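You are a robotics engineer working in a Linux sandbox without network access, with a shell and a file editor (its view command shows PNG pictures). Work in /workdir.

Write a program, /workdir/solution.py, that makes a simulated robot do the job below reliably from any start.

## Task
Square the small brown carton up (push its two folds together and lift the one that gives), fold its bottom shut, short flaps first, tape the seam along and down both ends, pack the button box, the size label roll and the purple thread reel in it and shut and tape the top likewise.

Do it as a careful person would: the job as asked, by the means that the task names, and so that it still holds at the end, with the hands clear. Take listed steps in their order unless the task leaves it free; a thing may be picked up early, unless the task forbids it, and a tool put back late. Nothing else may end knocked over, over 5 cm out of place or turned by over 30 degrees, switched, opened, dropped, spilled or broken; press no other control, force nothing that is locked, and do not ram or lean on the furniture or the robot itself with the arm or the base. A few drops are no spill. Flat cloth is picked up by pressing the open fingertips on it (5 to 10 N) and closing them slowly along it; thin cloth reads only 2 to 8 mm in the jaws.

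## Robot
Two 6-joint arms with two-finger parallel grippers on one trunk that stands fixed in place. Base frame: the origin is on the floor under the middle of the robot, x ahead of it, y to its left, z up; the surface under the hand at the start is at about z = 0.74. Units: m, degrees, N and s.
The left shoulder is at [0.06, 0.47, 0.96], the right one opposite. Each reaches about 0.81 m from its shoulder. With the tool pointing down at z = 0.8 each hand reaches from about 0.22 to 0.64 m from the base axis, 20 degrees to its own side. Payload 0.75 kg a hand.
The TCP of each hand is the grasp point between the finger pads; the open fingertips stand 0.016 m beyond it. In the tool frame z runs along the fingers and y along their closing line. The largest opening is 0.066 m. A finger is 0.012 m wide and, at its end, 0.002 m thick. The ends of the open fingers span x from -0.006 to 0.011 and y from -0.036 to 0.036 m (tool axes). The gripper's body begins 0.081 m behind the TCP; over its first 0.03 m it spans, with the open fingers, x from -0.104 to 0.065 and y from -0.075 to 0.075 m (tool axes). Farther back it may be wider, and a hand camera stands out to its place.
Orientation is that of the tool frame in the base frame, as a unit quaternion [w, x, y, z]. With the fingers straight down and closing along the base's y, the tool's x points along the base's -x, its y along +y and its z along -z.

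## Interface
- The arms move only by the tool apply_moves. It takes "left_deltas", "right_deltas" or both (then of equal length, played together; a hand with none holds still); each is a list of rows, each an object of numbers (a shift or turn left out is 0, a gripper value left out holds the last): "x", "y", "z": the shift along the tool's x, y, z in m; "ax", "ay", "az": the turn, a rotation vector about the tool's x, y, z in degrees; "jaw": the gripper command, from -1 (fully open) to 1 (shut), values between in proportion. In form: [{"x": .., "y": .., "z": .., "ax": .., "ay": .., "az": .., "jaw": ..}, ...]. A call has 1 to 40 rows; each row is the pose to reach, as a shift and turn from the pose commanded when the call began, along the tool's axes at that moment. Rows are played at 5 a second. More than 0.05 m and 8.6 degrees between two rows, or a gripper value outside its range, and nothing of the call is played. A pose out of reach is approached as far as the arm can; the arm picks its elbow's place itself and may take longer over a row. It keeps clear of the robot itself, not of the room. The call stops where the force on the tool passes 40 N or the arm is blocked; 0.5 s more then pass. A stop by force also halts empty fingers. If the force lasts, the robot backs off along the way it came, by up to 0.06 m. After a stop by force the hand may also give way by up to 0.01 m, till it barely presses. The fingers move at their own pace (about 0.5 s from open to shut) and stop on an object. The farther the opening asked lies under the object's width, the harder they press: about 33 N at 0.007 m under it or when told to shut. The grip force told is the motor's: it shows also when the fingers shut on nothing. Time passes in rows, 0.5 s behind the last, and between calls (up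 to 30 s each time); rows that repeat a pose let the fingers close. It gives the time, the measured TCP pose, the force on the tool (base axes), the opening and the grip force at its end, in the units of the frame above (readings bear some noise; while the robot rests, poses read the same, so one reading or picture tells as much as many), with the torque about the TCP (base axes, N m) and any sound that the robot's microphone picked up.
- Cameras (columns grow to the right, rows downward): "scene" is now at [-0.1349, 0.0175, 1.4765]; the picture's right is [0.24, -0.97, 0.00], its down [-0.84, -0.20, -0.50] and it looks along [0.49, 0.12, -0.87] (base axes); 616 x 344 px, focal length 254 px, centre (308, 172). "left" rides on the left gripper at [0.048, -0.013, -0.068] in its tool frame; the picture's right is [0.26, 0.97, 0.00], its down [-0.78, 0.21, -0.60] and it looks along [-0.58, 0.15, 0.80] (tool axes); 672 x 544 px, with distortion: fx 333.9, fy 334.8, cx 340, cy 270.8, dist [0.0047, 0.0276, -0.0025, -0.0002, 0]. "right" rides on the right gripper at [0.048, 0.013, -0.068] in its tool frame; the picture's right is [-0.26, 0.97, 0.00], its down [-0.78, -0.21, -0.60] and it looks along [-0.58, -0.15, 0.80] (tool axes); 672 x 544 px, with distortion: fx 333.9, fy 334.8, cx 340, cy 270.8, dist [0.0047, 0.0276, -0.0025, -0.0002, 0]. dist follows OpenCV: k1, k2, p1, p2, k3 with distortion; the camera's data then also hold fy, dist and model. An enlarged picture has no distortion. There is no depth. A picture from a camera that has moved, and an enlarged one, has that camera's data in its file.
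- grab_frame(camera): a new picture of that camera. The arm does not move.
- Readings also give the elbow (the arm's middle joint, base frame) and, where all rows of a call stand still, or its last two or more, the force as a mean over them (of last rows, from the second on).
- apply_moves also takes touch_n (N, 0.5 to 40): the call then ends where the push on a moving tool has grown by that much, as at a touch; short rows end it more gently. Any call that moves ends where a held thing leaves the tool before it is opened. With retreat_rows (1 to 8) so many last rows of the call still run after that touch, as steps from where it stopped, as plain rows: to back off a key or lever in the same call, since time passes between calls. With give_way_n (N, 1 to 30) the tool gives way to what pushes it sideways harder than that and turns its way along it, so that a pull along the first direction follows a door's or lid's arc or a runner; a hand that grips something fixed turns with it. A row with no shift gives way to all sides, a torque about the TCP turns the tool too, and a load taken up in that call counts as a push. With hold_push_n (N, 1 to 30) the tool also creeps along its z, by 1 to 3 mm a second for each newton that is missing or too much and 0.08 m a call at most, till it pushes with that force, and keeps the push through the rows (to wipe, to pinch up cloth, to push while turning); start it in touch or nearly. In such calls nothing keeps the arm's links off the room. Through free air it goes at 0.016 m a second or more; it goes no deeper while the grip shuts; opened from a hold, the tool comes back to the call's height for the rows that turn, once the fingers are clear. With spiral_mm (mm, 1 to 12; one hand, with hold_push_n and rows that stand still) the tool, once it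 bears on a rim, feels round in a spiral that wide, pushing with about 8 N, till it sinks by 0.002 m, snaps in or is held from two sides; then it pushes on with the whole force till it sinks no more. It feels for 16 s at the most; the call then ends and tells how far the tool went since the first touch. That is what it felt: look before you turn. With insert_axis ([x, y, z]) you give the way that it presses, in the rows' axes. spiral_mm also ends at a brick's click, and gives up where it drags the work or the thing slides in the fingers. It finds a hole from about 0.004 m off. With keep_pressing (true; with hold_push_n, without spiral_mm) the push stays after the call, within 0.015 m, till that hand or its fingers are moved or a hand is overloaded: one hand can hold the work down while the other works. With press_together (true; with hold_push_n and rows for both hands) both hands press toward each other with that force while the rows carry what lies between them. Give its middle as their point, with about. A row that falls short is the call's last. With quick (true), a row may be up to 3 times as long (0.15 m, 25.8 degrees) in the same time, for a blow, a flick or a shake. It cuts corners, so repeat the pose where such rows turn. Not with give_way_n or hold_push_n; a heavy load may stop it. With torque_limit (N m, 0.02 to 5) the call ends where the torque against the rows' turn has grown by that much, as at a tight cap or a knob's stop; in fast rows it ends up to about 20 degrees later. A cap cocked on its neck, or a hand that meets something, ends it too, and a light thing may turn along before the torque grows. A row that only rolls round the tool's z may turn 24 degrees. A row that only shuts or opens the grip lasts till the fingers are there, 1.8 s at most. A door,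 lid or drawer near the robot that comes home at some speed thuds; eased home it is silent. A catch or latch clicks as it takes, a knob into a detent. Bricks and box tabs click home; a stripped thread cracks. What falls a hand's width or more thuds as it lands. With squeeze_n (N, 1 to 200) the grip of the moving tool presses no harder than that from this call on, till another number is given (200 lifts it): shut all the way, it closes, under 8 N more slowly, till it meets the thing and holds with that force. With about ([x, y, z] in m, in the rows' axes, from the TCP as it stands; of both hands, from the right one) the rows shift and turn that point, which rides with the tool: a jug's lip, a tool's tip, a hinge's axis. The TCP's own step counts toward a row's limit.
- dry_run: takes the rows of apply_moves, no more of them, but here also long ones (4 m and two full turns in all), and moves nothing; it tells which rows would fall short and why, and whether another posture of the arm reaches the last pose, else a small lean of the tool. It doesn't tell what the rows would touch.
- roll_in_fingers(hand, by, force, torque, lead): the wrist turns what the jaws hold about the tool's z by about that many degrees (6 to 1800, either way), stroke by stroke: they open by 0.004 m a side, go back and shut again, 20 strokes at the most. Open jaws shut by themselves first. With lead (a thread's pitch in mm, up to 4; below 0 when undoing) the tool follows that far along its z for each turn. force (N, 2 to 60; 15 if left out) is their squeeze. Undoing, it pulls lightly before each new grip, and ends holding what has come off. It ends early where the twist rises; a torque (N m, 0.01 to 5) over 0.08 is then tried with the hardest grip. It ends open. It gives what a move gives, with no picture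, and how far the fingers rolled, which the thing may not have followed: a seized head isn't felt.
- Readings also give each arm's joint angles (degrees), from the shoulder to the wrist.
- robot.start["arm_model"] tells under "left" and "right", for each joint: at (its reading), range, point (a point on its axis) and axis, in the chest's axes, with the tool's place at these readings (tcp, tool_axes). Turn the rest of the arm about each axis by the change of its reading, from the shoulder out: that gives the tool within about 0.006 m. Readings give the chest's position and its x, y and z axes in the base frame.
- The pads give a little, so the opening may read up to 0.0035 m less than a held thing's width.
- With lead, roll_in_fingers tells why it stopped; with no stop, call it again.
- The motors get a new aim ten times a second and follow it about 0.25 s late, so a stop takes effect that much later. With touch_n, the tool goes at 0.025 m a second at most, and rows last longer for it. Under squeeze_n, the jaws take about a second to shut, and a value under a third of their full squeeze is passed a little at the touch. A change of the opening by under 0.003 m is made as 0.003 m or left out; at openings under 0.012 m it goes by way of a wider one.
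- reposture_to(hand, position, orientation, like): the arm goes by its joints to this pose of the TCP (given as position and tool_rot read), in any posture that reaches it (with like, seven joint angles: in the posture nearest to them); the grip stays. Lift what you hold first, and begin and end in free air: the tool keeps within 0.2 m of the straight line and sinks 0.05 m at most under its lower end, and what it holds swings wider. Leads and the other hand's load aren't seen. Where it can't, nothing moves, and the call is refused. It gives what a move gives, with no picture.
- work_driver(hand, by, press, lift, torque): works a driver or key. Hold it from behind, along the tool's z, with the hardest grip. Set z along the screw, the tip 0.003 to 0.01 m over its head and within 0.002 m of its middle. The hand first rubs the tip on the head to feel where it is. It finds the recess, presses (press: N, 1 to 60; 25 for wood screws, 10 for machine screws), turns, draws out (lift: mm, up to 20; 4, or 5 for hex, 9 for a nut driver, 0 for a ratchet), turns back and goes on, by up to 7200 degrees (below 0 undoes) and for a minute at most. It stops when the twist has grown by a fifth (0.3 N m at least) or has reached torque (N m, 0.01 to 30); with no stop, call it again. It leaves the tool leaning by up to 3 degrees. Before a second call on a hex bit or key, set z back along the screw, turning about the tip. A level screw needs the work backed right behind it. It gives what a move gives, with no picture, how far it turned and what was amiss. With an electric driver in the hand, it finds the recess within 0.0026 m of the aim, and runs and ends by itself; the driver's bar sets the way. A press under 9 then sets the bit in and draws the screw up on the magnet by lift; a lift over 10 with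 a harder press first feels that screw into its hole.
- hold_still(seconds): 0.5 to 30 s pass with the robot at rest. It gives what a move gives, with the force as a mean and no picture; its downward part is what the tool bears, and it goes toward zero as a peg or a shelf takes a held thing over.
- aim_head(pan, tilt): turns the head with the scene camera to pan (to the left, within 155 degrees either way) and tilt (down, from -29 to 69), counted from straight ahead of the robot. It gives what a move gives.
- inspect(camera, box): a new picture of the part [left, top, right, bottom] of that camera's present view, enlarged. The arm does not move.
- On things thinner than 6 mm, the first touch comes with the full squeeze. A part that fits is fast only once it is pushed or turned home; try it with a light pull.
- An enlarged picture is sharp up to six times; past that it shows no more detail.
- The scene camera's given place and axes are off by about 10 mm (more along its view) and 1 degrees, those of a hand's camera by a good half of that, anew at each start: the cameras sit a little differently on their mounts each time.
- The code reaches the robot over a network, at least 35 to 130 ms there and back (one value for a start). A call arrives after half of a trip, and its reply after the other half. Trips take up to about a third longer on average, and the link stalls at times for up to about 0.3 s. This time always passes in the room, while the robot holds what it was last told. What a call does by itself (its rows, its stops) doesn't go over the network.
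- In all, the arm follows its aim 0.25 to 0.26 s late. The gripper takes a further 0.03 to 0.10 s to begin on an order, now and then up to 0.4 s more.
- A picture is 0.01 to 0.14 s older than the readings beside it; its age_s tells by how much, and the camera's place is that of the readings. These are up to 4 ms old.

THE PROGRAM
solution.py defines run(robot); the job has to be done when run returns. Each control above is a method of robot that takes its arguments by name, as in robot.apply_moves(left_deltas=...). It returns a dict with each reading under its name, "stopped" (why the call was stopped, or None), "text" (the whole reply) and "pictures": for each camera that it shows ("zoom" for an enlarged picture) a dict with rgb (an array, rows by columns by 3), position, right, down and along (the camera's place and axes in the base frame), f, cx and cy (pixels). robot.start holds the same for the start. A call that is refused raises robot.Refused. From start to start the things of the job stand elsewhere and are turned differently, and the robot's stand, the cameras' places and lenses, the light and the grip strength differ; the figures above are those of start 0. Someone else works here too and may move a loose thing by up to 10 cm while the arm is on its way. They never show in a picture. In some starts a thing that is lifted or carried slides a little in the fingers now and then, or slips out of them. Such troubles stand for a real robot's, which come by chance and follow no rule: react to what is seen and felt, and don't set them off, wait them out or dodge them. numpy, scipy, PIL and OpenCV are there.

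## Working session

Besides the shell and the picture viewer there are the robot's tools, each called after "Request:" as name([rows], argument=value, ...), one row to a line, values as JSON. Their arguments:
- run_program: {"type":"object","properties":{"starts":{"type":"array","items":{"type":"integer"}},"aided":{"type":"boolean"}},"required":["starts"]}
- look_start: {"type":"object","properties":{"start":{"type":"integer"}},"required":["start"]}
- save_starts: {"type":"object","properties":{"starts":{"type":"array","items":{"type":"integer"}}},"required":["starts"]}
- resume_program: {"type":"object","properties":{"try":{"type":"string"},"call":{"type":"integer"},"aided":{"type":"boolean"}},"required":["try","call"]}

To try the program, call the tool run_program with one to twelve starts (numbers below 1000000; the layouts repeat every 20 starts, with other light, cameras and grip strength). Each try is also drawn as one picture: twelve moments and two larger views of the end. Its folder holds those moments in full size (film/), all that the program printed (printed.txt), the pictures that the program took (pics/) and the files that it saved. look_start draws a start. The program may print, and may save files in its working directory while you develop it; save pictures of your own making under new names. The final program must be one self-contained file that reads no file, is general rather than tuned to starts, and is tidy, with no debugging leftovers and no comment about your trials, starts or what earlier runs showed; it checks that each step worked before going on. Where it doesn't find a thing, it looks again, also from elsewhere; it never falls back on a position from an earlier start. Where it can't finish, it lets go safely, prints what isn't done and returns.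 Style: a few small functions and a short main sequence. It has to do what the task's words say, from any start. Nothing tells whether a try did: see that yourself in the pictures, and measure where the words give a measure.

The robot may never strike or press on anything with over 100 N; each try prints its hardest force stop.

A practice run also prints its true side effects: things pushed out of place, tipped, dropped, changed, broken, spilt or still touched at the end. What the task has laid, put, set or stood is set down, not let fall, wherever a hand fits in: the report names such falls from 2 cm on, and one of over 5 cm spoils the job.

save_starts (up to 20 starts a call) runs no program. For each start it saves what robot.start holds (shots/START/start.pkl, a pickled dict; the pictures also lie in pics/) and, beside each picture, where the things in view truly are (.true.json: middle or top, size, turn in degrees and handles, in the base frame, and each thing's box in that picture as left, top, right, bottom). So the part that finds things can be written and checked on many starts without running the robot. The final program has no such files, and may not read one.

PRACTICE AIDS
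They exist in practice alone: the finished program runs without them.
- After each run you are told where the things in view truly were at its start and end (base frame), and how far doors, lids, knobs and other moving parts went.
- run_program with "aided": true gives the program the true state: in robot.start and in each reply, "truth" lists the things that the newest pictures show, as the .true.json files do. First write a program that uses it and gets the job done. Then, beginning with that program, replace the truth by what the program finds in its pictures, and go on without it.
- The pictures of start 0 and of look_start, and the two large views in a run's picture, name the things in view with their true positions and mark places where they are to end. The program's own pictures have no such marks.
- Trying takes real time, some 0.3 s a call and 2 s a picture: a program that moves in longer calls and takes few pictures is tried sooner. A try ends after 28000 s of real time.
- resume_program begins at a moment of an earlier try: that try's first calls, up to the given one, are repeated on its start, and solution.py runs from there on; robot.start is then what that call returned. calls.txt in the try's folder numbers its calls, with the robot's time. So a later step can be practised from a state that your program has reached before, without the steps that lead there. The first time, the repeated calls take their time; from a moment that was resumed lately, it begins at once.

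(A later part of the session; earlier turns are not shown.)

```bash
cd /workdir && cat src/b_see.py
```

```text
# ---------------------------------------------------------------- seeing

CARD_COLOUR = np.array([180.0, 143.0, 98.0])


class View:
    """A picture with its camera put right and its colours balanced on the carton's brown."""

    def __init__(self, picture, camera_error, colour_gain):
        self.picture = picture
        self.f, self.middle = picture['f'], np.array([picture['cx'], picture['cy']]) - 0.5
        self.place(camera_error)
        self.rgb = cv2.GaussianBlur(np.asarray(picture['rgb'], np.float32), (0, 0), 1.0) * np.float32(colour_gain)
        self.hue, self.sat, self.val = cv2.split(cv2.cvtColor(self.rgb / 255, cv2.COLOR_RGB2HSV))
        self.tape = self.colour(15, 36, 0.62) & (self.val > 0.25)
        self.card = self.colour(18, 42, 0.33) & (self.val > 0.12)
        self.white = (self.sat < 0.3) & (self.val > 0.5) & (self.rgb[..., 0] > 0.95 * self.rgb[..., 2])
        amber = self.colour(34, 62, 0.4) & (self.val > 0.4)
        self.masks = {'tape': self.tape, 'white': self.white, 'amber': amber, 'red': self.colour(-20, 13, 0.5),
                      'pale': self.white | self.colour(34, 70, 0.2), 'blue': self.colour(200, 240, 0.4),
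                      'purple': self.colour(255, 325, 0.3)}
        self.table = self.colour(180, 240, 0.07) & (self.sat < 0.38) & (self.val > 0.2)
        self.robot = ~self.card & ((self.val < 0.14) | (self.val < 0.28) & (self.sat < 0.45) | (self.val < 0.42) & (self.sat < 0.12))

    def place(self, camera_error):
        self.origin = np.array(self.picture['position']) + camera_error[:3]
        self.axes = Rotation.from_rotvec(camera_error[3:]).apply([self.picture[k] for k in ('right', 'down', 'along')])

    def colour(self, low_hue, high_hue, least_saturation):
        return ((self.hue - low_hue) % 360 < high_hue - low_hue) & (self.sat > least_saturation)

    def project(self, points):
        local = (points - self.origin) @ self.axes.T
        return self.middle + self.f * local[..., :2] / local[..., 2:]

    def ground(self, pixels, z):
        """The points at a height that these pixels show."""
        rays = (np.asarray(pixels) - self.middle) / self.f @ self.axes[:2] + self.axes[2]
        return self.origin + rays * (z - self.origin[2]) / rays[..., 2:]

    def outline(self, solids):
        """The mask of the pixels that some convex solids, given by their corners, cover."""
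        mask = np.zeros(self.val.shape, np.uint8)
        for corners in solids:
            cv2.fillConvexPoly(mask, cv2.convexHull((16 * self.project(corners)).astype(np.int32)), 1, cv2.LINE_8, 4)
        return mask

    def hide(self, solid):
        """Counts what lies within a solid's outline as part of the robot."""
        hidden = self.outline([solid]) > 0
        self.robot, self.white = self.robot | hidden, self.white & ~hidden

    def votes(self, mask):
        """1 for a pixel of the mask, 0 where the robot may hide it, else -1."""
        return np.where(mask, 1, np.where(self.robot, 0, -1)).astype(np.float32)

    def support(self, solids, votes):
        mask = self.outline(solids)
        return cv2.mean(votes, mask)[0] * cv2.countNonZero(mask)

    def share(self, solids, mask):
        """The part of the solids' outline that the mask fills, of all that the robot does not hide."""
        shown = (self.outline(solids) > 0) & (mask | ~self.robot)
        return float((mask & shown).sum() / max(1, shown.sum()))

    def blobs(self, mask, least_area, z):
        """The patches of a mask that are no smaller than an area in m2, as points at a height, the largest first."""
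        count, labels, stats, _ = cv2.connectedComponentsWithStats(cv2.medianBlur(mask.astype(np.uint8), 3))
        areas = stats[:, cv2.CC_STAT_AREA] * ((self.origin[2] - z) / self.axes[2, 2] / self.f) ** 2
        return [self.ground(np.argwhere(labels == k)[:, ::-1], z) for k in np.argsort(-areas) if k and areas[k] > least_area]


def climb(score, start, steps, rounds=5):
    """The parameters of the nearest peak of a score, by a pattern search with shrinking steps."""
    x, steps = np.array(start, float), np.array(steps, float)
    best = score(x)
    for _ in range(rounds):
        for _ in range(25):
            before = x
            for change in (*np.diag(steps), *np.diag(-steps), None):
                trial = 2 * x - before if change is None else x + change
                value = score(trial)
                if value > best:
                    x, best = trial, value
            if x is before:
                break
        steps /= 2
    return x


def slide(score, start, steps):
    """Like climb, for a score whose peak is a slanting ridge."""
    x = np.zeros(len(start))
    for size in (1, 0.5, -0.3):
        simplex = x + size * np.vstack([0 * x, np.eye(len(x))])
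        x = minimize(lambda k: -score(start + k * steps), x, method='Nelder-Mead',
                     options={'initial_simplex': simplex, 'xatol': 0.03, 'fatol': np.inf}).x
    return start + x * steps


def placed(solids, x, y, yaw=0.0):
    turn = rot(Z, yaw).T
    return [corners @ turn + [x, y, TABLE] for corners in solids]


def long_axis(points):
    """The yaw of the longer side of the least rectangle round some points."""
    _, (a, b), angle = cv2.minAreaRect(np.float32(points[:, :2] * 1000))
    return angle if a > b else angle + 90

# the carton, hinge to hinge
LENGTH, WIDTH, HEIGHT, FLAP, BOARD = 0.19, 0.129, 0.096, 0.066, 0.0035
EDGE = HEIGHT / 2 + FLAP
RIM_ON_FLAPS, RIM_ON_BOTTOM = TABLE + FLAP + HEIGHT, TABLE + BOARD + HEIGHT


def lying_carton(opening=2.0, tilt=0.0):
    """The carton's boards as it lies: x from its left fold, opened by an angle and tilted about that fold."""
    front, side = (size * np.array([cos(a), 0, sin(a)]) for size, a in ((LENGTH, tilt), (WIDTH, tilt + opening)))
    solids = []
    for start, along, upper in ((0 * X, front, -1), (front, side, -1), (0 * X, side, 1), (side, front, 1)):
        axes = np.array([unit(along), Y, upper * np.cross(unit(along), Y)])
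        reach = EDGE if along is front else EDGE - 0.004
        for inset, half in ((0, HEIGHT / 2), (0.003, reach)):
            solids.append(start + BOARD * Z + cuboid((inset, norm(along) - inset), (-half, half), (0, BOARD)) @ axes)
    return solids


@dataclass
class Flat:
    """The lying carton: the middle of its left fold, the yaw toward its right fold, and how far it is opened and tilted."""
    fold: np.ndarray
    yaw: float
    opening: float = 2.0
    tilt: float = 0.0

    @property
    def axes(self):
        return heading(self.yaw), heading(self.yaw + 90)

    def point(self, along, across=0.0, up=0.0):
        return self.fold + rot(Z, self.yaw) @ [along, across, up]

    def solids(self):
        return placed(lying_carton(self.opening, self.tilt), *self.fold[:2], self.yaw)


def fit_flat(view, guess, lifted=False):
    def model(k):
        return Flat(at_height(k, TABLE), *k[2:])

    votes = view.votes(view.card & ~view.tape)
    start, steps = [*guess.fold[:2], guess.yaw, guess.opening, guess.tilt], [0.008, 0.008, 2, 4, 2]
    size = 5 if lifted else 3
    return model(climb(lambda k: view.support(model(k).solids(), votes), start[:size], steps[:size]))


def find_flat(view):
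    """The flat carton in a picture, or None."""
    for points in view.blobs(view.card & ~view.tape, 0.02, TABLE + 0.008):
        yaw = wrap(long_axis(points) + 90, 180) - 90
        flat = fit_flat(view, Flat(points.mean(0) - (LENGTH + WIDTH) / 2 * heading(yaw), yaw))
        if view.share(flat.solids(), view.card) > 0.9:
            return flat
    return None


@dataclass
class Box:
    """The standing carton: its middle on the table, the yaw of its seam, the angle between its walls,
    the height of its rim, and how far its upper flaps are folded in (the right or near one first)."""
    middle: np.ndarray
    yaw: float
    angle: float = 90.0
    rim: float = RIM_ON_FLAPS
    long_flaps: tuple = (0.0, 0.0)
    short_flaps: tuple = (0.0, 0.0)

    @property
    def axes(self):
        return heading(self.yaw), heading(self.yaw + 90)

    def point(self, along, across=0.0, above_rim=0.0):
        return at_height(self.middle, self.rim) + rot(Z, self.yaw) @ [along, across, above_rim]

    def with_flap(self, kind, side, fold):
        return replace(self, **{kind: tuple(fold if k == side else old for k, old in zip((-1, 1), getattr(self, kind)))})

    def corner(self, along, across):
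        """The outer top corner on the side that two signs give."""
        return self.point(along * LENGTH / 2, across * BOARD) + across * WIDTH / 2 * heading(self.yaw + self.angle) \
            + along * BOARD / 2 * heading(self.yaw + self.angle - 90)

    def wall(self, along, across):
        """The middle of the flap hinge on the side that one sign gives, and the direction into the carton there."""
        if along:
            return self.point(along * LENGTH / 2, 0, -0.004), -along * heading(self.yaw + self.angle - 90)
        return self.point(0, across * BOARD / 2) + across * WIDTH / 2 * heading(self.yaw + self.angle), -across * self.axes[1]

    def solids(self):
        corners = [self.corner(*signs) for signs in product((-1, 1), repeat=2)]
        solids = [np.array(corners + [at_height(c, TABLE) for c in corners])]
        for side, long, short in zip((-1, 1), self.long_flaps, self.short_flaps):
            for ends, inward, fold, drop in (([self.corner(k, side) for k in (-1, 1)], self.yaw + 90, long, 0),
                                             ([self.corner(side, k) for k in (-1, 1)], self.yaw + self.angle - 90, short, 0.004)):
                hinge = np.array(ends) + 0.004 * unit(ends[1] - ends[0]) * [[1], [-1]] - drop * Z
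                solids.append(np.vstack([hinge, hinge + FLAP * (cos(fold) * Z - sin(fold) * side * heading(inward))]))
        return solids


def box_votes(view):
    """Votes for the standing carton; they count little next to white, for the leaflet's pictures are of the same brown."""
    near_white = cv2.distanceTransform(np.uint8(~view.white), cv2.DIST_L2, 3) < 0.025 * view.f
    return view.votes(view.card) * np.where(near_white & view.card, 0.3, 1).astype(np.float32) - view.white


def fit_box(view, votes, guess, free=None):
    """Fits the carton's place and yaw and, if named as free, its 'angle' or its 'long_flaps'."""
    def model(k):
        more = {'angle': k[-1], 'long_flaps': tuple(k[3:])}
        return replace(guess, middle=at_height(k, TABLE), yaw=k[2], **({free: more[free]} if free else {}))

    start = np.hstack([guess.middle[:2], guess.yaw, getattr(guess, free) if free else []])
    return model(slide(lambda k: view.support(model(k).solids(), votes), start, np.array([0.012, 0.012, 5, 8, 8])[:len(start)]))


FINGERS = np.vstack([cuboid((-0.004, 0.004), (-0.001, 0.001), (0,)), cuboid((-0.021, 0.021), (-0.014, 0.014), (-0.04,))])


def find_fingertip(view, p, R, within):
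    """The pixel of the shut fingertips that are expected at a pose, or None."""
    scale = view.f / ((p - view.origin) @ view.axes[2])
    size, pad = int(0.022 * scale), int(within * scale)
    expected = view.project(p)
    x, y = np.round(expected).astype(int)
    if not (size <= x < view.val.shape[1] - size and size <= y < view.val.shape[0] - size):
        return None
    wedge = view.outline([p + FINGERS @ R.T])[y - size:y + size + 1, x - size:x + size + 1] > 0
    disc = np.hypot(*np.mgrid[-size:size + 1, -size:size + 1]) <= size
    template = np.float32(disc * np.where(wedge, 1, -1) / disc.sum())
    dark = np.pad(np.float32(2 * np.clip((0.42 - view.val) / 0.16, 0, 1) * (view.sat < 0.45) - 1), pad)
    match = cv2.matchTemplate(dark[y - size:y + size + 2 * pad + 1, x - size:x + size + 2 * pad + 1], template, cv2.TM_CCORR)
    _, best, _, place = cv2.minMaxLoc(match)
    return expected + place - pad if best > 0.75 else None


@dataclass
class Thing:
    """A loose thing: its size, its parts (each with its colour and the colour that it covers),
    its place on the carton's floor, and where it was last seen."""
    name: str
    size: tuple
    parts: list
    slot: tuple = None
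    middle: np.ndarray = None
    yaw: float = 0.0

    @property
    def round(self):
        return self.size[0] == self.size[1]

    def point(self, along=0.0, across=0.0, up=0.0):
        return self.middle + rot(Z, self.yaw) @ [along, across, up]

    def gap(self, points):
        """How near some points come to it."""
        x, y, z = np.abs((points - self.middle) @ rot(Z, self.yaw)).T
        beside = np.hypot(x, y) - self.size[0] / 2 if self.round else np.maximum(x - self.size[0] / 2, y - self.size[1] / 2)
        return np.maximum(beside, z - self.size[2]).min()


def reel():
    parts = [(cylinder(0.0205, (0.004, 0.056)), 'purple', None), (cylinder(0.022, (0.055, 0.058)), 'pale', 'purple')]
    return Thing('the thread reel', (0.044, 0.044, 0.058), parts, (0.017, -0.031))


def label_roll():
    parts = [(cylinder(0.0115, (0.03,)), 'amber', 'white'), (cylinder(0.025, (0, 0.03)), 'white', None)]
    return Thing('the label roll', (0.05, 0.05, 0.03), parts, (0.034, 0.031))


def button_box():
    parts = [(cuboid((-0.0375, 0.0375), (-0.024, 0.024), (0, 0.032)), 'blue', None),
             (cuboid((-0.031, 0.031), (-0.018, 0.018), (0.032,)), 'white', 'blue')]
    return Thing('the button box', (0.075, 0.048, 0.032), parts, (-0.036, 0.02))


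def tape_gun():
    parts = [(cuboid((-0.06, 0.067), (-0.009, 0.009), (0.013, 0.045)), 'red', None),
             (cylinder(0.0505, (0.004, 0.054), 0.128, 0.0275), 'tape', None),
             (cylinder(0.036, (0.053,), 0.128, 0.0275), 'red', 'tape')]
    return Thing('the tape gun', (0.12, 0.022, 0.047), parts)


def find_thing(view, thing):
    """Notes where a picture shows the thing best; tells whether it shows it at all."""
    def score(k):
        return sum(view.support(placed([solid], *k), vote) for (solid, _, _), vote in zip(thing.parts, votes))

    def agreement(k):
        masks = [view.outline(placed([solid], *k)) > 0 for solid, _, _ in thing.parts]
        covered = sum((mask for mask, part in zip(masks, thing.parts) if part[2]), 0 * masks[0]) > 0
        shown = [mask if under else mask & ~covered for mask, (_, _, under) in zip(masks, thing.parts)]
        return min((mask & view.masks[part[1]]).sum() / max(1, mask.sum()) for mask, part in zip(shown, thing.parts))

    votes = [view.votes(view.masks[colour]) - (view.votes(view.masks[under]) if under else 0) for _, colour, under in thing.parts]
    first, colour, _ = thing.parts[0]
    fits = [climb(score, [*points.mean(0)[:2], wrap(long_axis(points), 180) + turn], [0.005, 0.005, 4])
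            for points in view.blobs(view.masks[colour], 1.2e-4, TABLE + first[:, 2].mean())[:12] for turn in (0, 180)]
    best = max(fits, key=agreement, default=None)
    if best is None or agreement(best) < 0.45:
        return False
    thing.middle, thing.yaw = at_height(best, TABLE), best[2]
    return True


def leaflet_front(view):
    """The x of the foot of the leaflet that stands behind the work."""
    for points in view.blobs(view.white, 0.01, TABLE)[:1]:
        bands = np.round(points[:, 1] / 0.02)
        return float(np.percentile([points[bands == k, 0].min() for k in np.unique(bands)], 25))
    return None
```

```bash
cd /workdir && cat src/c_cal.py src/d_square.py
```

```text
# ---------------------------------------------------------------- calibration

# fingertip position, yaw and pitch of the left hand, then of the right one
CALIBRATION_POSES = [((0.35, 0.08, 0.89), -90, 12, (0.33, -0.31, 0.89), 90, 12),
                     ((0.39, -0.03, 0.89), -90, 25, (0.37, -0.32, 0.88), 62, 25),
                     ((0.33, -0.05, 0.84), -90, 45, (0.43, -0.18, 0.84), 90, 40),
                     ((0.40, 0.00, 0.84), -120, 55, (0.30, -0.15, 0.83), 120, 55),
                     ((0.42, 0.07, 0.85), -120, 60, (0.39, -0.14, 0.83), 145, 55),
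                     ((0.27, 0.07, 0.90), -120, 55, (0.37, -0.31, 0.90), 150, 70),
                     ((0.27, 0.06, 0.94), -150, 12, (0.26, -0.24, 0.97), 150, 55)]
CAMERA_SPREAD = [0.013, 0.01, 0.013, 0.018, 0.018, 0.018]
JOINT_SPREAD = [1.5, 0.8, 1.0, 4.0, 1.5]
PANS = (-15, -35, 10)


def survey(rig):
    """Parks the arms, balances the colours and finds the flat carton, turning the head if need be."""
    rig.park(rig.left, rig.right)
    for pan in PANS:
        view = rig.overview(pan)
        for points in view.blobs(view.colour(20, 44, 0.28) & (view.val > 0.3), 0.03, TABLE)[:3]:
            columns, rows = np.round(view.project(points)).astype(int).T
            rig.colour_gain = CARD_COLOUR / np.median(view.rgb[rows, columns], axis=0)
            rig.carton = find_flat(View(view.picture, rig.camera_error, rig.colour_gain))
            if rig.carton:
                return
        rig.colour_gain = np.ones(3)
    raise Failed('the carton was not found')


def fold_pixels(view, flat):
    """The pixels of the flat carton's two folds; their true distance tells how far off the camera is."""
    solids, votes = lying_carton(), view.votes(view.card & ~view.tape)
    x, y, yaw, stretch, _ = climb(lambda k: view.support(placed([s * [k[3], k[4], 1] for s in solids], *k[:3]), votes),
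                                  [*flat.fold[:2], flat.yaw, 1, 1], [0.004, 0.004, 1, 0.012, 0.012])
    return view.project(np.array([x, y, TABLE + 0.007]) + np.outer([0, stretch * (LENGTH + WIDTH)], heading(yaw)))


def fit_calibration(rig, shots, within, ruler):
    """Fits the camera's error and the joint offsets to the fingertips that lie near where they are expected."""
    def apply(k):
        rig.camera_error, rig.left.offsets[:5], rig.right.offsets[:5] = k[:6], k[6:11], k[11:]
        for view in [ruler[0]] + [shot[0] for shot in shots]:
            view.place(rig.camera_error)

    def misses(k):
        apply(k * spread)
        tips = [(view.project(arm.forward(q + arm.error(q))[0]) - pixel) / view.f / 0.0015 for view, arm, q, pixel in seen]
        length = norm(np.diff(ruler[0].ground(ruler[1], TABLE + 0.007), axis=0))
        return np.concatenate([*tips, [(length - LENGTH - WIDTH) / 0.0015]])

    def softened(k):
        miss = misses(k)
        return np.concatenate([np.sign(miss) * np.sqrt(4 * np.log1p(miss ** 2 / 4)), k])

    spread = np.array(CAMERA_SPREAD + 2 * JOINT_SPREAD)
    seen = [(view, arm, q, find_fingertip(view, *arm.forward(q + arm.error(q)), within)) for view, arm, q in shots]
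    seen = [shot for shot in seen if shot[3] is not None]
    rough = least_squares(lambda k: np.concatenate([misses(k) / 3, k]), np.zeros(16), loss='soft_l1').x
    miss = misses(least_squares(softened, rough).x)[:-1].reshape(-1, 2)
    return [arm for (_, arm, _, _), m in zip(seen, miss) if norm(m) < 3]


def calibrate(rig):
    """Shows the fingertips to the camera in several postures, so that hands and pictures agree."""
    view = rig.look(rig.carton.point(0.16), 0.28)
    ruler, shots = (view, fold_pixels(view, fit_flat(view, rig.carton))), []
    for nudge in (0 * Y, 0.03 * X - 0.04 * Y):
        for poses in CALIBRATION_POSES:
            goals = {arm: (nudge + p, aim(yaw, pitch), SHUT) for arm, (p, yaw, pitch) in ((rig.left, poses[:3]), (rig.right, poses[3:]))}
            rig.travel(goals)
            view = rig.look((rig.left.p + rig.right.p) / 2, norm(rig.left.p - rig.right.p) / 2 + 0.12)
            shots += [(view, arm, arm.read_joints()) for arm in goals]
        rig.park(rig.left, rig.right, clear=0)
        fit_calibration(rig, shots, 0.06, ruler)
        agreed = fit_calibration(rig, shots, 0.012, ruler)
        if min(agreed.count(rig.left), agreed.count(rig.right)) >= 5:
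            return
    raise Failed('the camera does not show the fingertips')


def locate(rig, thing):
    """Finds a thing where it was last seen, or else anywhere on the table, turning the head if need be."""
    if thing.middle is not None and find_thing(rig.look(thing.middle, 0.3), thing):
        return
    for pan in PANS:
        if find_thing(rig.overview(pan), thing):
            find_thing(rig.look(thing.middle, 0.3), thing)
            rig.turn_head(PANS[0])
            return
    raise Failed(f'{thing.name} was not found')


def has_moved(rig, thing):
    """A last look at a thing, past the hand that is about to take it."""
    seen = replace(thing)
    find_thing(rig.look(thing.middle, 0.3), seen)
    return norm(seen.middle - thing.middle) > 0.012


def see_flat(rig):
    """The flat carton as it lies now."""
    flat = find_flat(rig.look(rig.carton.point(0.16), 0.3)) or find_flat(rig.overview(PANS[0]))
    if not flat:
        raise Failed('the carton was lost from sight')
    rig.carton = flat
    return flat


def see_lifted(rig, flat):
    """The lying carton, which may be opened or tilted."""
    view = rig.look(flat.point(0.16, 0, 0.05), 0.3)
    votes = view.votes(view.card & ~view.tape)
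    fits = [fit_flat(view, replace(flat, opening=opening, tilt=tilt), lifted=True) for opening, tilt in ((48, 0), (22, 0), (2, 15))]
    return max(fits, key=lambda fit: view.support(fit.solids(), votes))


def see_box(rig, free=None):
    """The standing carton as it is now; it is sought farther round if it is not where it was."""
    for reach, half_width in ((0.03, 0.36), (0.12, 0.5)):
        old, view = rig.carton, rig.look(rig.carton.point(0, 0, -0.03), half_width)
        view.hide(rig.right.where() + cuboid(*[(-0.04, 0.04)] * 3))
        votes, shifts = box_votes(view), np.arange(-reach, reach + 0.01, 0.03)

        def support(box):
            return view.support(box.solids(), votes)

        guesses = [max((replace(old, middle=old.middle + [x, y, 0], yaw=old.yaw + turn) for x, y in product(shifts, shifts)), key=support)
                   for turn in (0, -15, 15, -35, 35)]
        box = max((fit_box(view, votes, guess, free) for guess in guesses), key=support)
        if view.share(box.solids(), view.card) > 0.85:
            rig.carton = box
            return box
    raise Failed('the carton was lost from sight')


def find_everything(rig):
    view = rig.overview(PANS[0])
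    rig.back = leaflet_front(view) or see_flat(rig).fold[0] + 0.15
    rig.gun, rig.goods = tape_gun(), [button_box(), reel(), label_roll()]
    for thing in [rig.gun] + rig.goods:
        find_thing(view, thing)
        locate(rig, thing)


# ---------------------------------------------------------------- squaring up

SEAM_YAW = -33
WALL_MIDDLE = RIM_ON_FLAPS - HEIGHT / 2


def pin(flat, height):
    """The left hand's pose just short of the ledge by which the lower board sticks out."""
    v = flat.axes[1]
    return flat.point(0.108, -EDGE - 0.008, height), rot(v, -28) @ frame(sin(27) * v - cos(27) * Z, v)


def flat_place(rig, flat):
    """The nearest place where the flat carton lies clear of the deck and the gun and in both hands' reach."""
    y = np.clip(flat.fold[1], max(-0.075, rig.gun.middle[1] + 0.473), 0.16)
    least_x = 0.41 - rig.left.deck_room(*pin(Flat(np.array([0.41, y, TABLE]), -90), 0.01))
    return Flat(np.array([np.clip(flat.point(0.16)[0], least_x + 0.004, 0.48), y, TABLE]), -90)


def drag_into_reach(rig):
    """Drags the flat carton under pressed fingertips to where both hands can get at it; it turns only as it slides."""
    for attempt in range(5):
        flat = see_flat(rig)
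        goal = flat_place(rig, flat)
        near = norm(goal.point(0.16) - flat.point(0.16)) < 0.012 + 0.003 * attempt and abs(goal.yaw - flat.yaw) < 5 + 2 * attempt
        if near and rig.left.deck_room(*pin(flat, 0.01)) > 0:
            return
        ways = [(arm, [(f.point(along, 0, 0.025), aim(f.yaw + 90, 90)) for f in (flat, goal)])
                for along in (0.155, 0.2, 0.11) for arm in (rig.right, rig.left)]
        arm, ((start, R), (end, turned)) = max(ways, key=lambda way: min(8, way[0].margin(way[1])))
        rig.travel({arm: (start + 0.055 * Z, R, OPEN)})
        arm.move(start)
        rig.settle(arm)
        pressed = arm.feel() - 0.012
        detour = (start + end) / 2 - max(0, 0.04 - norm(end - start) / 2) * Y
        arm.follow([(at_height(start, pressed),), (at_height(detour, pressed), turned), (at_height(end, pressed),)], step=0.005, turn=1.5)
        for _ in range(2):
            arm.shift((end - arm.where()) * [1, 1, 0], step=0.003)
        arm.move(arm.where() + 0.03 * Z, step=0.005)
        rig.park(arm)
    raise Failed('the carton could not be brought into reach')


def lifter(flat, lower_tip, pitch, jaw=OPEN):
    """The right hand with its lower fingertip at a point, set to lift the carton's right fold."""
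    (u, v), slant = flat.axes, np.interp(flat.fold[1], [-0.02, 0.11], [30, 10])
    R = rot(v, -pitch) @ frame(sin(slant) * v - cos(slant) * u, Z)
    return lower_tip + jaw / 2 * R[:, 1], R, jaw


def lifter_arc(flat, angles):
    """The right hand's way round the crease between the two lower walls."""
    radii, pitches = np.interp(angles, [0, 60], [0.115, 0.106]), np.interp(angles, [15, 40], [38, 30])
    return [lifter(flat, flat.point(LENGTH + r * cos(a), -0.07, r * sin(a)), pitch) for a, r, pitch in zip(angles, radii, pitches)]


def lift_fold(rig, flat, pin_height):
    """The left hand pins the lower board by the ledge that sticks out; the right pushes its fold in and up."""
    left, right, (u, v) = rig.left, rig.right, flat.axes
    (ledge, R), beside = pin(flat, 0.02), lifter(flat, flat.point(LENGTH + WIDTH + 0.008, -0.07, 0.02), 38)
    ready = {left: (ledge, R, SHUT), right: beside}
    rig.travel({arm: (p + 0.1 * Z + 0.02 * v, R, jaw) for arm, (p, R, jaw) in ready.items()})
    rig.move({arm: [pose] for arm, pose in ready.items()}, step=0.02)
    rig.settle(left, right)
    floor = replace(flat, fold=flat.fold + (right.feel() - beside[0][2] + 0.02) * Z)
    ledge = at_height(ledge, left.feel() + pin_height)
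    left.move(ledge + 0.016 * Z - 0.003 * v, R, step=0.005)
    left.creep([ledge + ahead * v + up * Z for ahead, up in ((-0.002, 0.009), (0, 0.004), (0.003, 0.001), (0.006, 0), (0.01, 0), (0.014, -0.001))])
    left.follow([(left.p + 0.004 * v - 0.008 * Z,), (left.p + 0.008 * v - 0.024 * Z,)], step=0.002)
    right.follow(lifter_arc(floor, [0]), step=0.004)
    rig.move({right: lifter_arc(floor, np.linspace(2, 48, 24)), left: [(left.p + k * v,) for k in np.linspace(0, 0.012, 24)]})
    opened = see_lifted(rig, flat).opening > 35
    right.follow(lifter_arc(floor, np.linspace(48, 12 * opened, 14)))
    right.shift(0.05 * u + 0.015 * Z, step=0.01)
    left.follow([(left.p + 0.024 * Z - 0.016 * v,), (left.p + 0.04 * Z - 0.03 * v,), (left.p + 0.13 * Z - 0.03 * v,)], step=0.006)
    rig.park(left, right)
    return opened


def stand_up(rig, flat):
    """Pinches the right fold and stands the carton on its top flaps, its far end first so that it comes to stand level."""
    arm = rig.right
    diagonal = norm(LENGTH * X + WIDTH * heading(flat.opening))
    stages = [(diagonal + 0.02, 4, OPEN)] + [(diagonal - 0.028, a, OPEN) for a in np.linspace(4, 26, 10)]
    stages += [(diagonal - 0.028, 26, jaw) for jaw in np.linspace(0.06, 0, 10)]
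    path = [lifter(flat, flat.point(r * cos(a), 0, r * sin(a)), 41 - a / 2, jaw) for r, a, jaw in stages]
    rig.travel({arm: (path[0][0] + 0.08 * Z, *path[0][1:])})
    arm.move(path[0][0], step=0.015)
    rig.settle(arm, within=0.003)
    arm.follow(path, step=0.01)
    fold = np.array([min(0.45, rig.back - 0.145), min(flat.fold[1] - 0.02, max(rig.gun.middle[1] + 0.37, -0.04)), TABLE])
    if arm.reading('width') > 0.003:
        p, R, _ = lifter(replace(flat, yaw=-90), fold - 0.288 * Y + 0.19 * Z, 0, SHUT)
        arm.move(p, R, step=0.015, turn=4)
        arm.move(R=rot(X, -5) @ rot(Y, 90) @ R)
        arm.move(at_height(p, WALL_MIDDLE - 0.012), step=0.004)
    held = arm.reading('width') > 0.003
    arm.follow([(None, None, jaw) for jaw in np.arange(0.004, 0.036, 0.0032).repeat(2)] + [(None, None, OPEN)])
    arm.shift(0.01 * Z - 0.06 * Y, step=0.01)
    rig.park(arm)
    if held:
        rig.carton = Box(fold - 0.157 * Y, -97, angle=13)
    return held


def open_and_stand(rig):
    for pin_height in (0.007, 0.0055, 0.009, 0.007, 0.0045):
        drag_into_reach(rig)
        if lift_fold(rig, rig.carton, pin_height) and stand_up(rig, see_lifted(rig, rig.carton)):
            return
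    raise Failed('the carton would not open')


def overbend(rig, box, angle):
    """Pushes the two folds together, with the flanks of the shut fingers, till the walls stand at an angle."""
    arms, folds = (rig.left, rig.right), [at_height(box.corner(k, k), WALL_MIDDLE) for k in (-1, 1)]
    line = unit(folds[1] - folds[0])
    flanks = {arm: np.array([0, -0.012 * arm.side, -0.025]) for arm in arms}

    def push(by, share=0.5, **options):
        rig.move({rig.left: [(rig.left.p + share * by * line,)], rig.right: [(rig.right.p - (1 - share) * by * line,)]}, **options)

    def excess():
        diagonal = norm(LENGTH * X + WIDTH * heading(angle)) + BOARD
        return norm(rig.left.where(flanks[rig.left]) - rig.right.where(flanks[rig.right])) - diagonal

    turns = {rig.left: aim(yaw_of(line) + 52, 25), rig.right: aim(yaw_of(line) + 138, 30)}
    rig.travel({arm: (fold - turns[arm] @ flanks[arm] - 0.025 * arm.side * line + 0.13 * Z, turns[arm], SHUT)
                for arm, fold in zip(arms, folds)})
    rig.move({arm: [(arm.p - 0.13 * Z,)] for arm in arms}, step=0.02)
    rig.settle(*arms)
    push(0.05, step=0.004)
    push(excess(), share=0.15, step=0.004)
    for _ in range(3):
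        push(np.clip(excess(), 0, 0.02), step=0.002)
    rig.wait(30)
    rig.carton = Box(at_height(sum(arm.where(flanks[arm]) for arm in arms) / 2, TABLE), yaw_of(line) - 37)
    push(-0.14, step=0.004)
    rig.park(*arms, clear=1.0)


def square_up(rig):
    angle = 128
    for _ in range(4):
        box = see_box(rig, 'angle')
        if box.angle > 86:
            return
        overbend(rig, box, angle)
        angle += 3
    raise Failed('the carton would not stay square')


def carrying_paths(box, middle, turn):
    """The ways in which a hand that pinches one of the upright flaps can shift and turn the carton."""
    stages = [replace(box, middle=box.middle + k * (middle - box.middle), yaw=box.yaw + k * turn) for k in np.linspace(0, 1, 9)]
    upright = [(0, 1), (0, -1)] + [(1, 0), (-1, 0)] * (not any(box.short_flaps))
    for side, flip, lean in product(upright, (1, -1), (0, -25, 25)):
        walls = [stage.wall(*side) for stage in stages]
        yield [(hinge + 0.03 * Z, rot(inward, lean) @ frame(-Z, flip * inward)) for hinge, inward in walls]


def work_spot(rig):
    """Where the carton is folded and taped: in the left hand's reach, off the leaflet, and beside the goods if may be."""
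    x = np.clip(rig.back - 0.19, 0.355, 0.41)
    beside_goods = min([thing.middle[1] - 0.17 for thing in rig.goods], default=0)
    return np.array([x, np.clip(beside_goods, 0.7 * x - 0.418, -0.11), TABLE])


def set_in_place(rig):
    """Turns the carton, by an upright flap, so that its seam runs as the tape gun needs it."""
    arm, spot = rig.right, rig.spot
    for _ in range(4):
        box = see_box(rig, 'angle')
        turn = wrap(SEAM_YAW - box.yaw, 180)
        if norm(spot - box.middle) < 0.015 and abs(turn) < 5 and 78 < box.angle < 94:
            rig.carton = replace(box, yaw=SEAM_YAW - turn, angle=90)
            return
        turns = [turn] + [turn - 180 * np.sign(turn)] * int(abs(turn) > 70)
        turn, path = max(((t, path) for t in turns for path in carrying_paths(box, spot, t)),
                         key=lambda way: min(arm.margin(way[1]), 25) + 40 * -way[1][0][1][2, 2])
        (p, R), end = path[0], path[-1][0]
        rig.travel({arm: (p + 0.08 * Z, R, 0.05)})
        arm.move(p, step=0.012)
        rig.settle(arm)
        arm.grip(SHUT)
        arm.follow([(p + 0.014 * Z, R) for p, R in path] + [(end,)], step=0.015, turn=4)
        arm.grip(0.045)
        arm.shift(0.07 * Z, step=0.015)
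        rig.carton = replace(box, middle=spot, yaw=box.yaw + turn, angle=88)
        rig.park(arm)
    raise Failed('the carton could not be turned')
```

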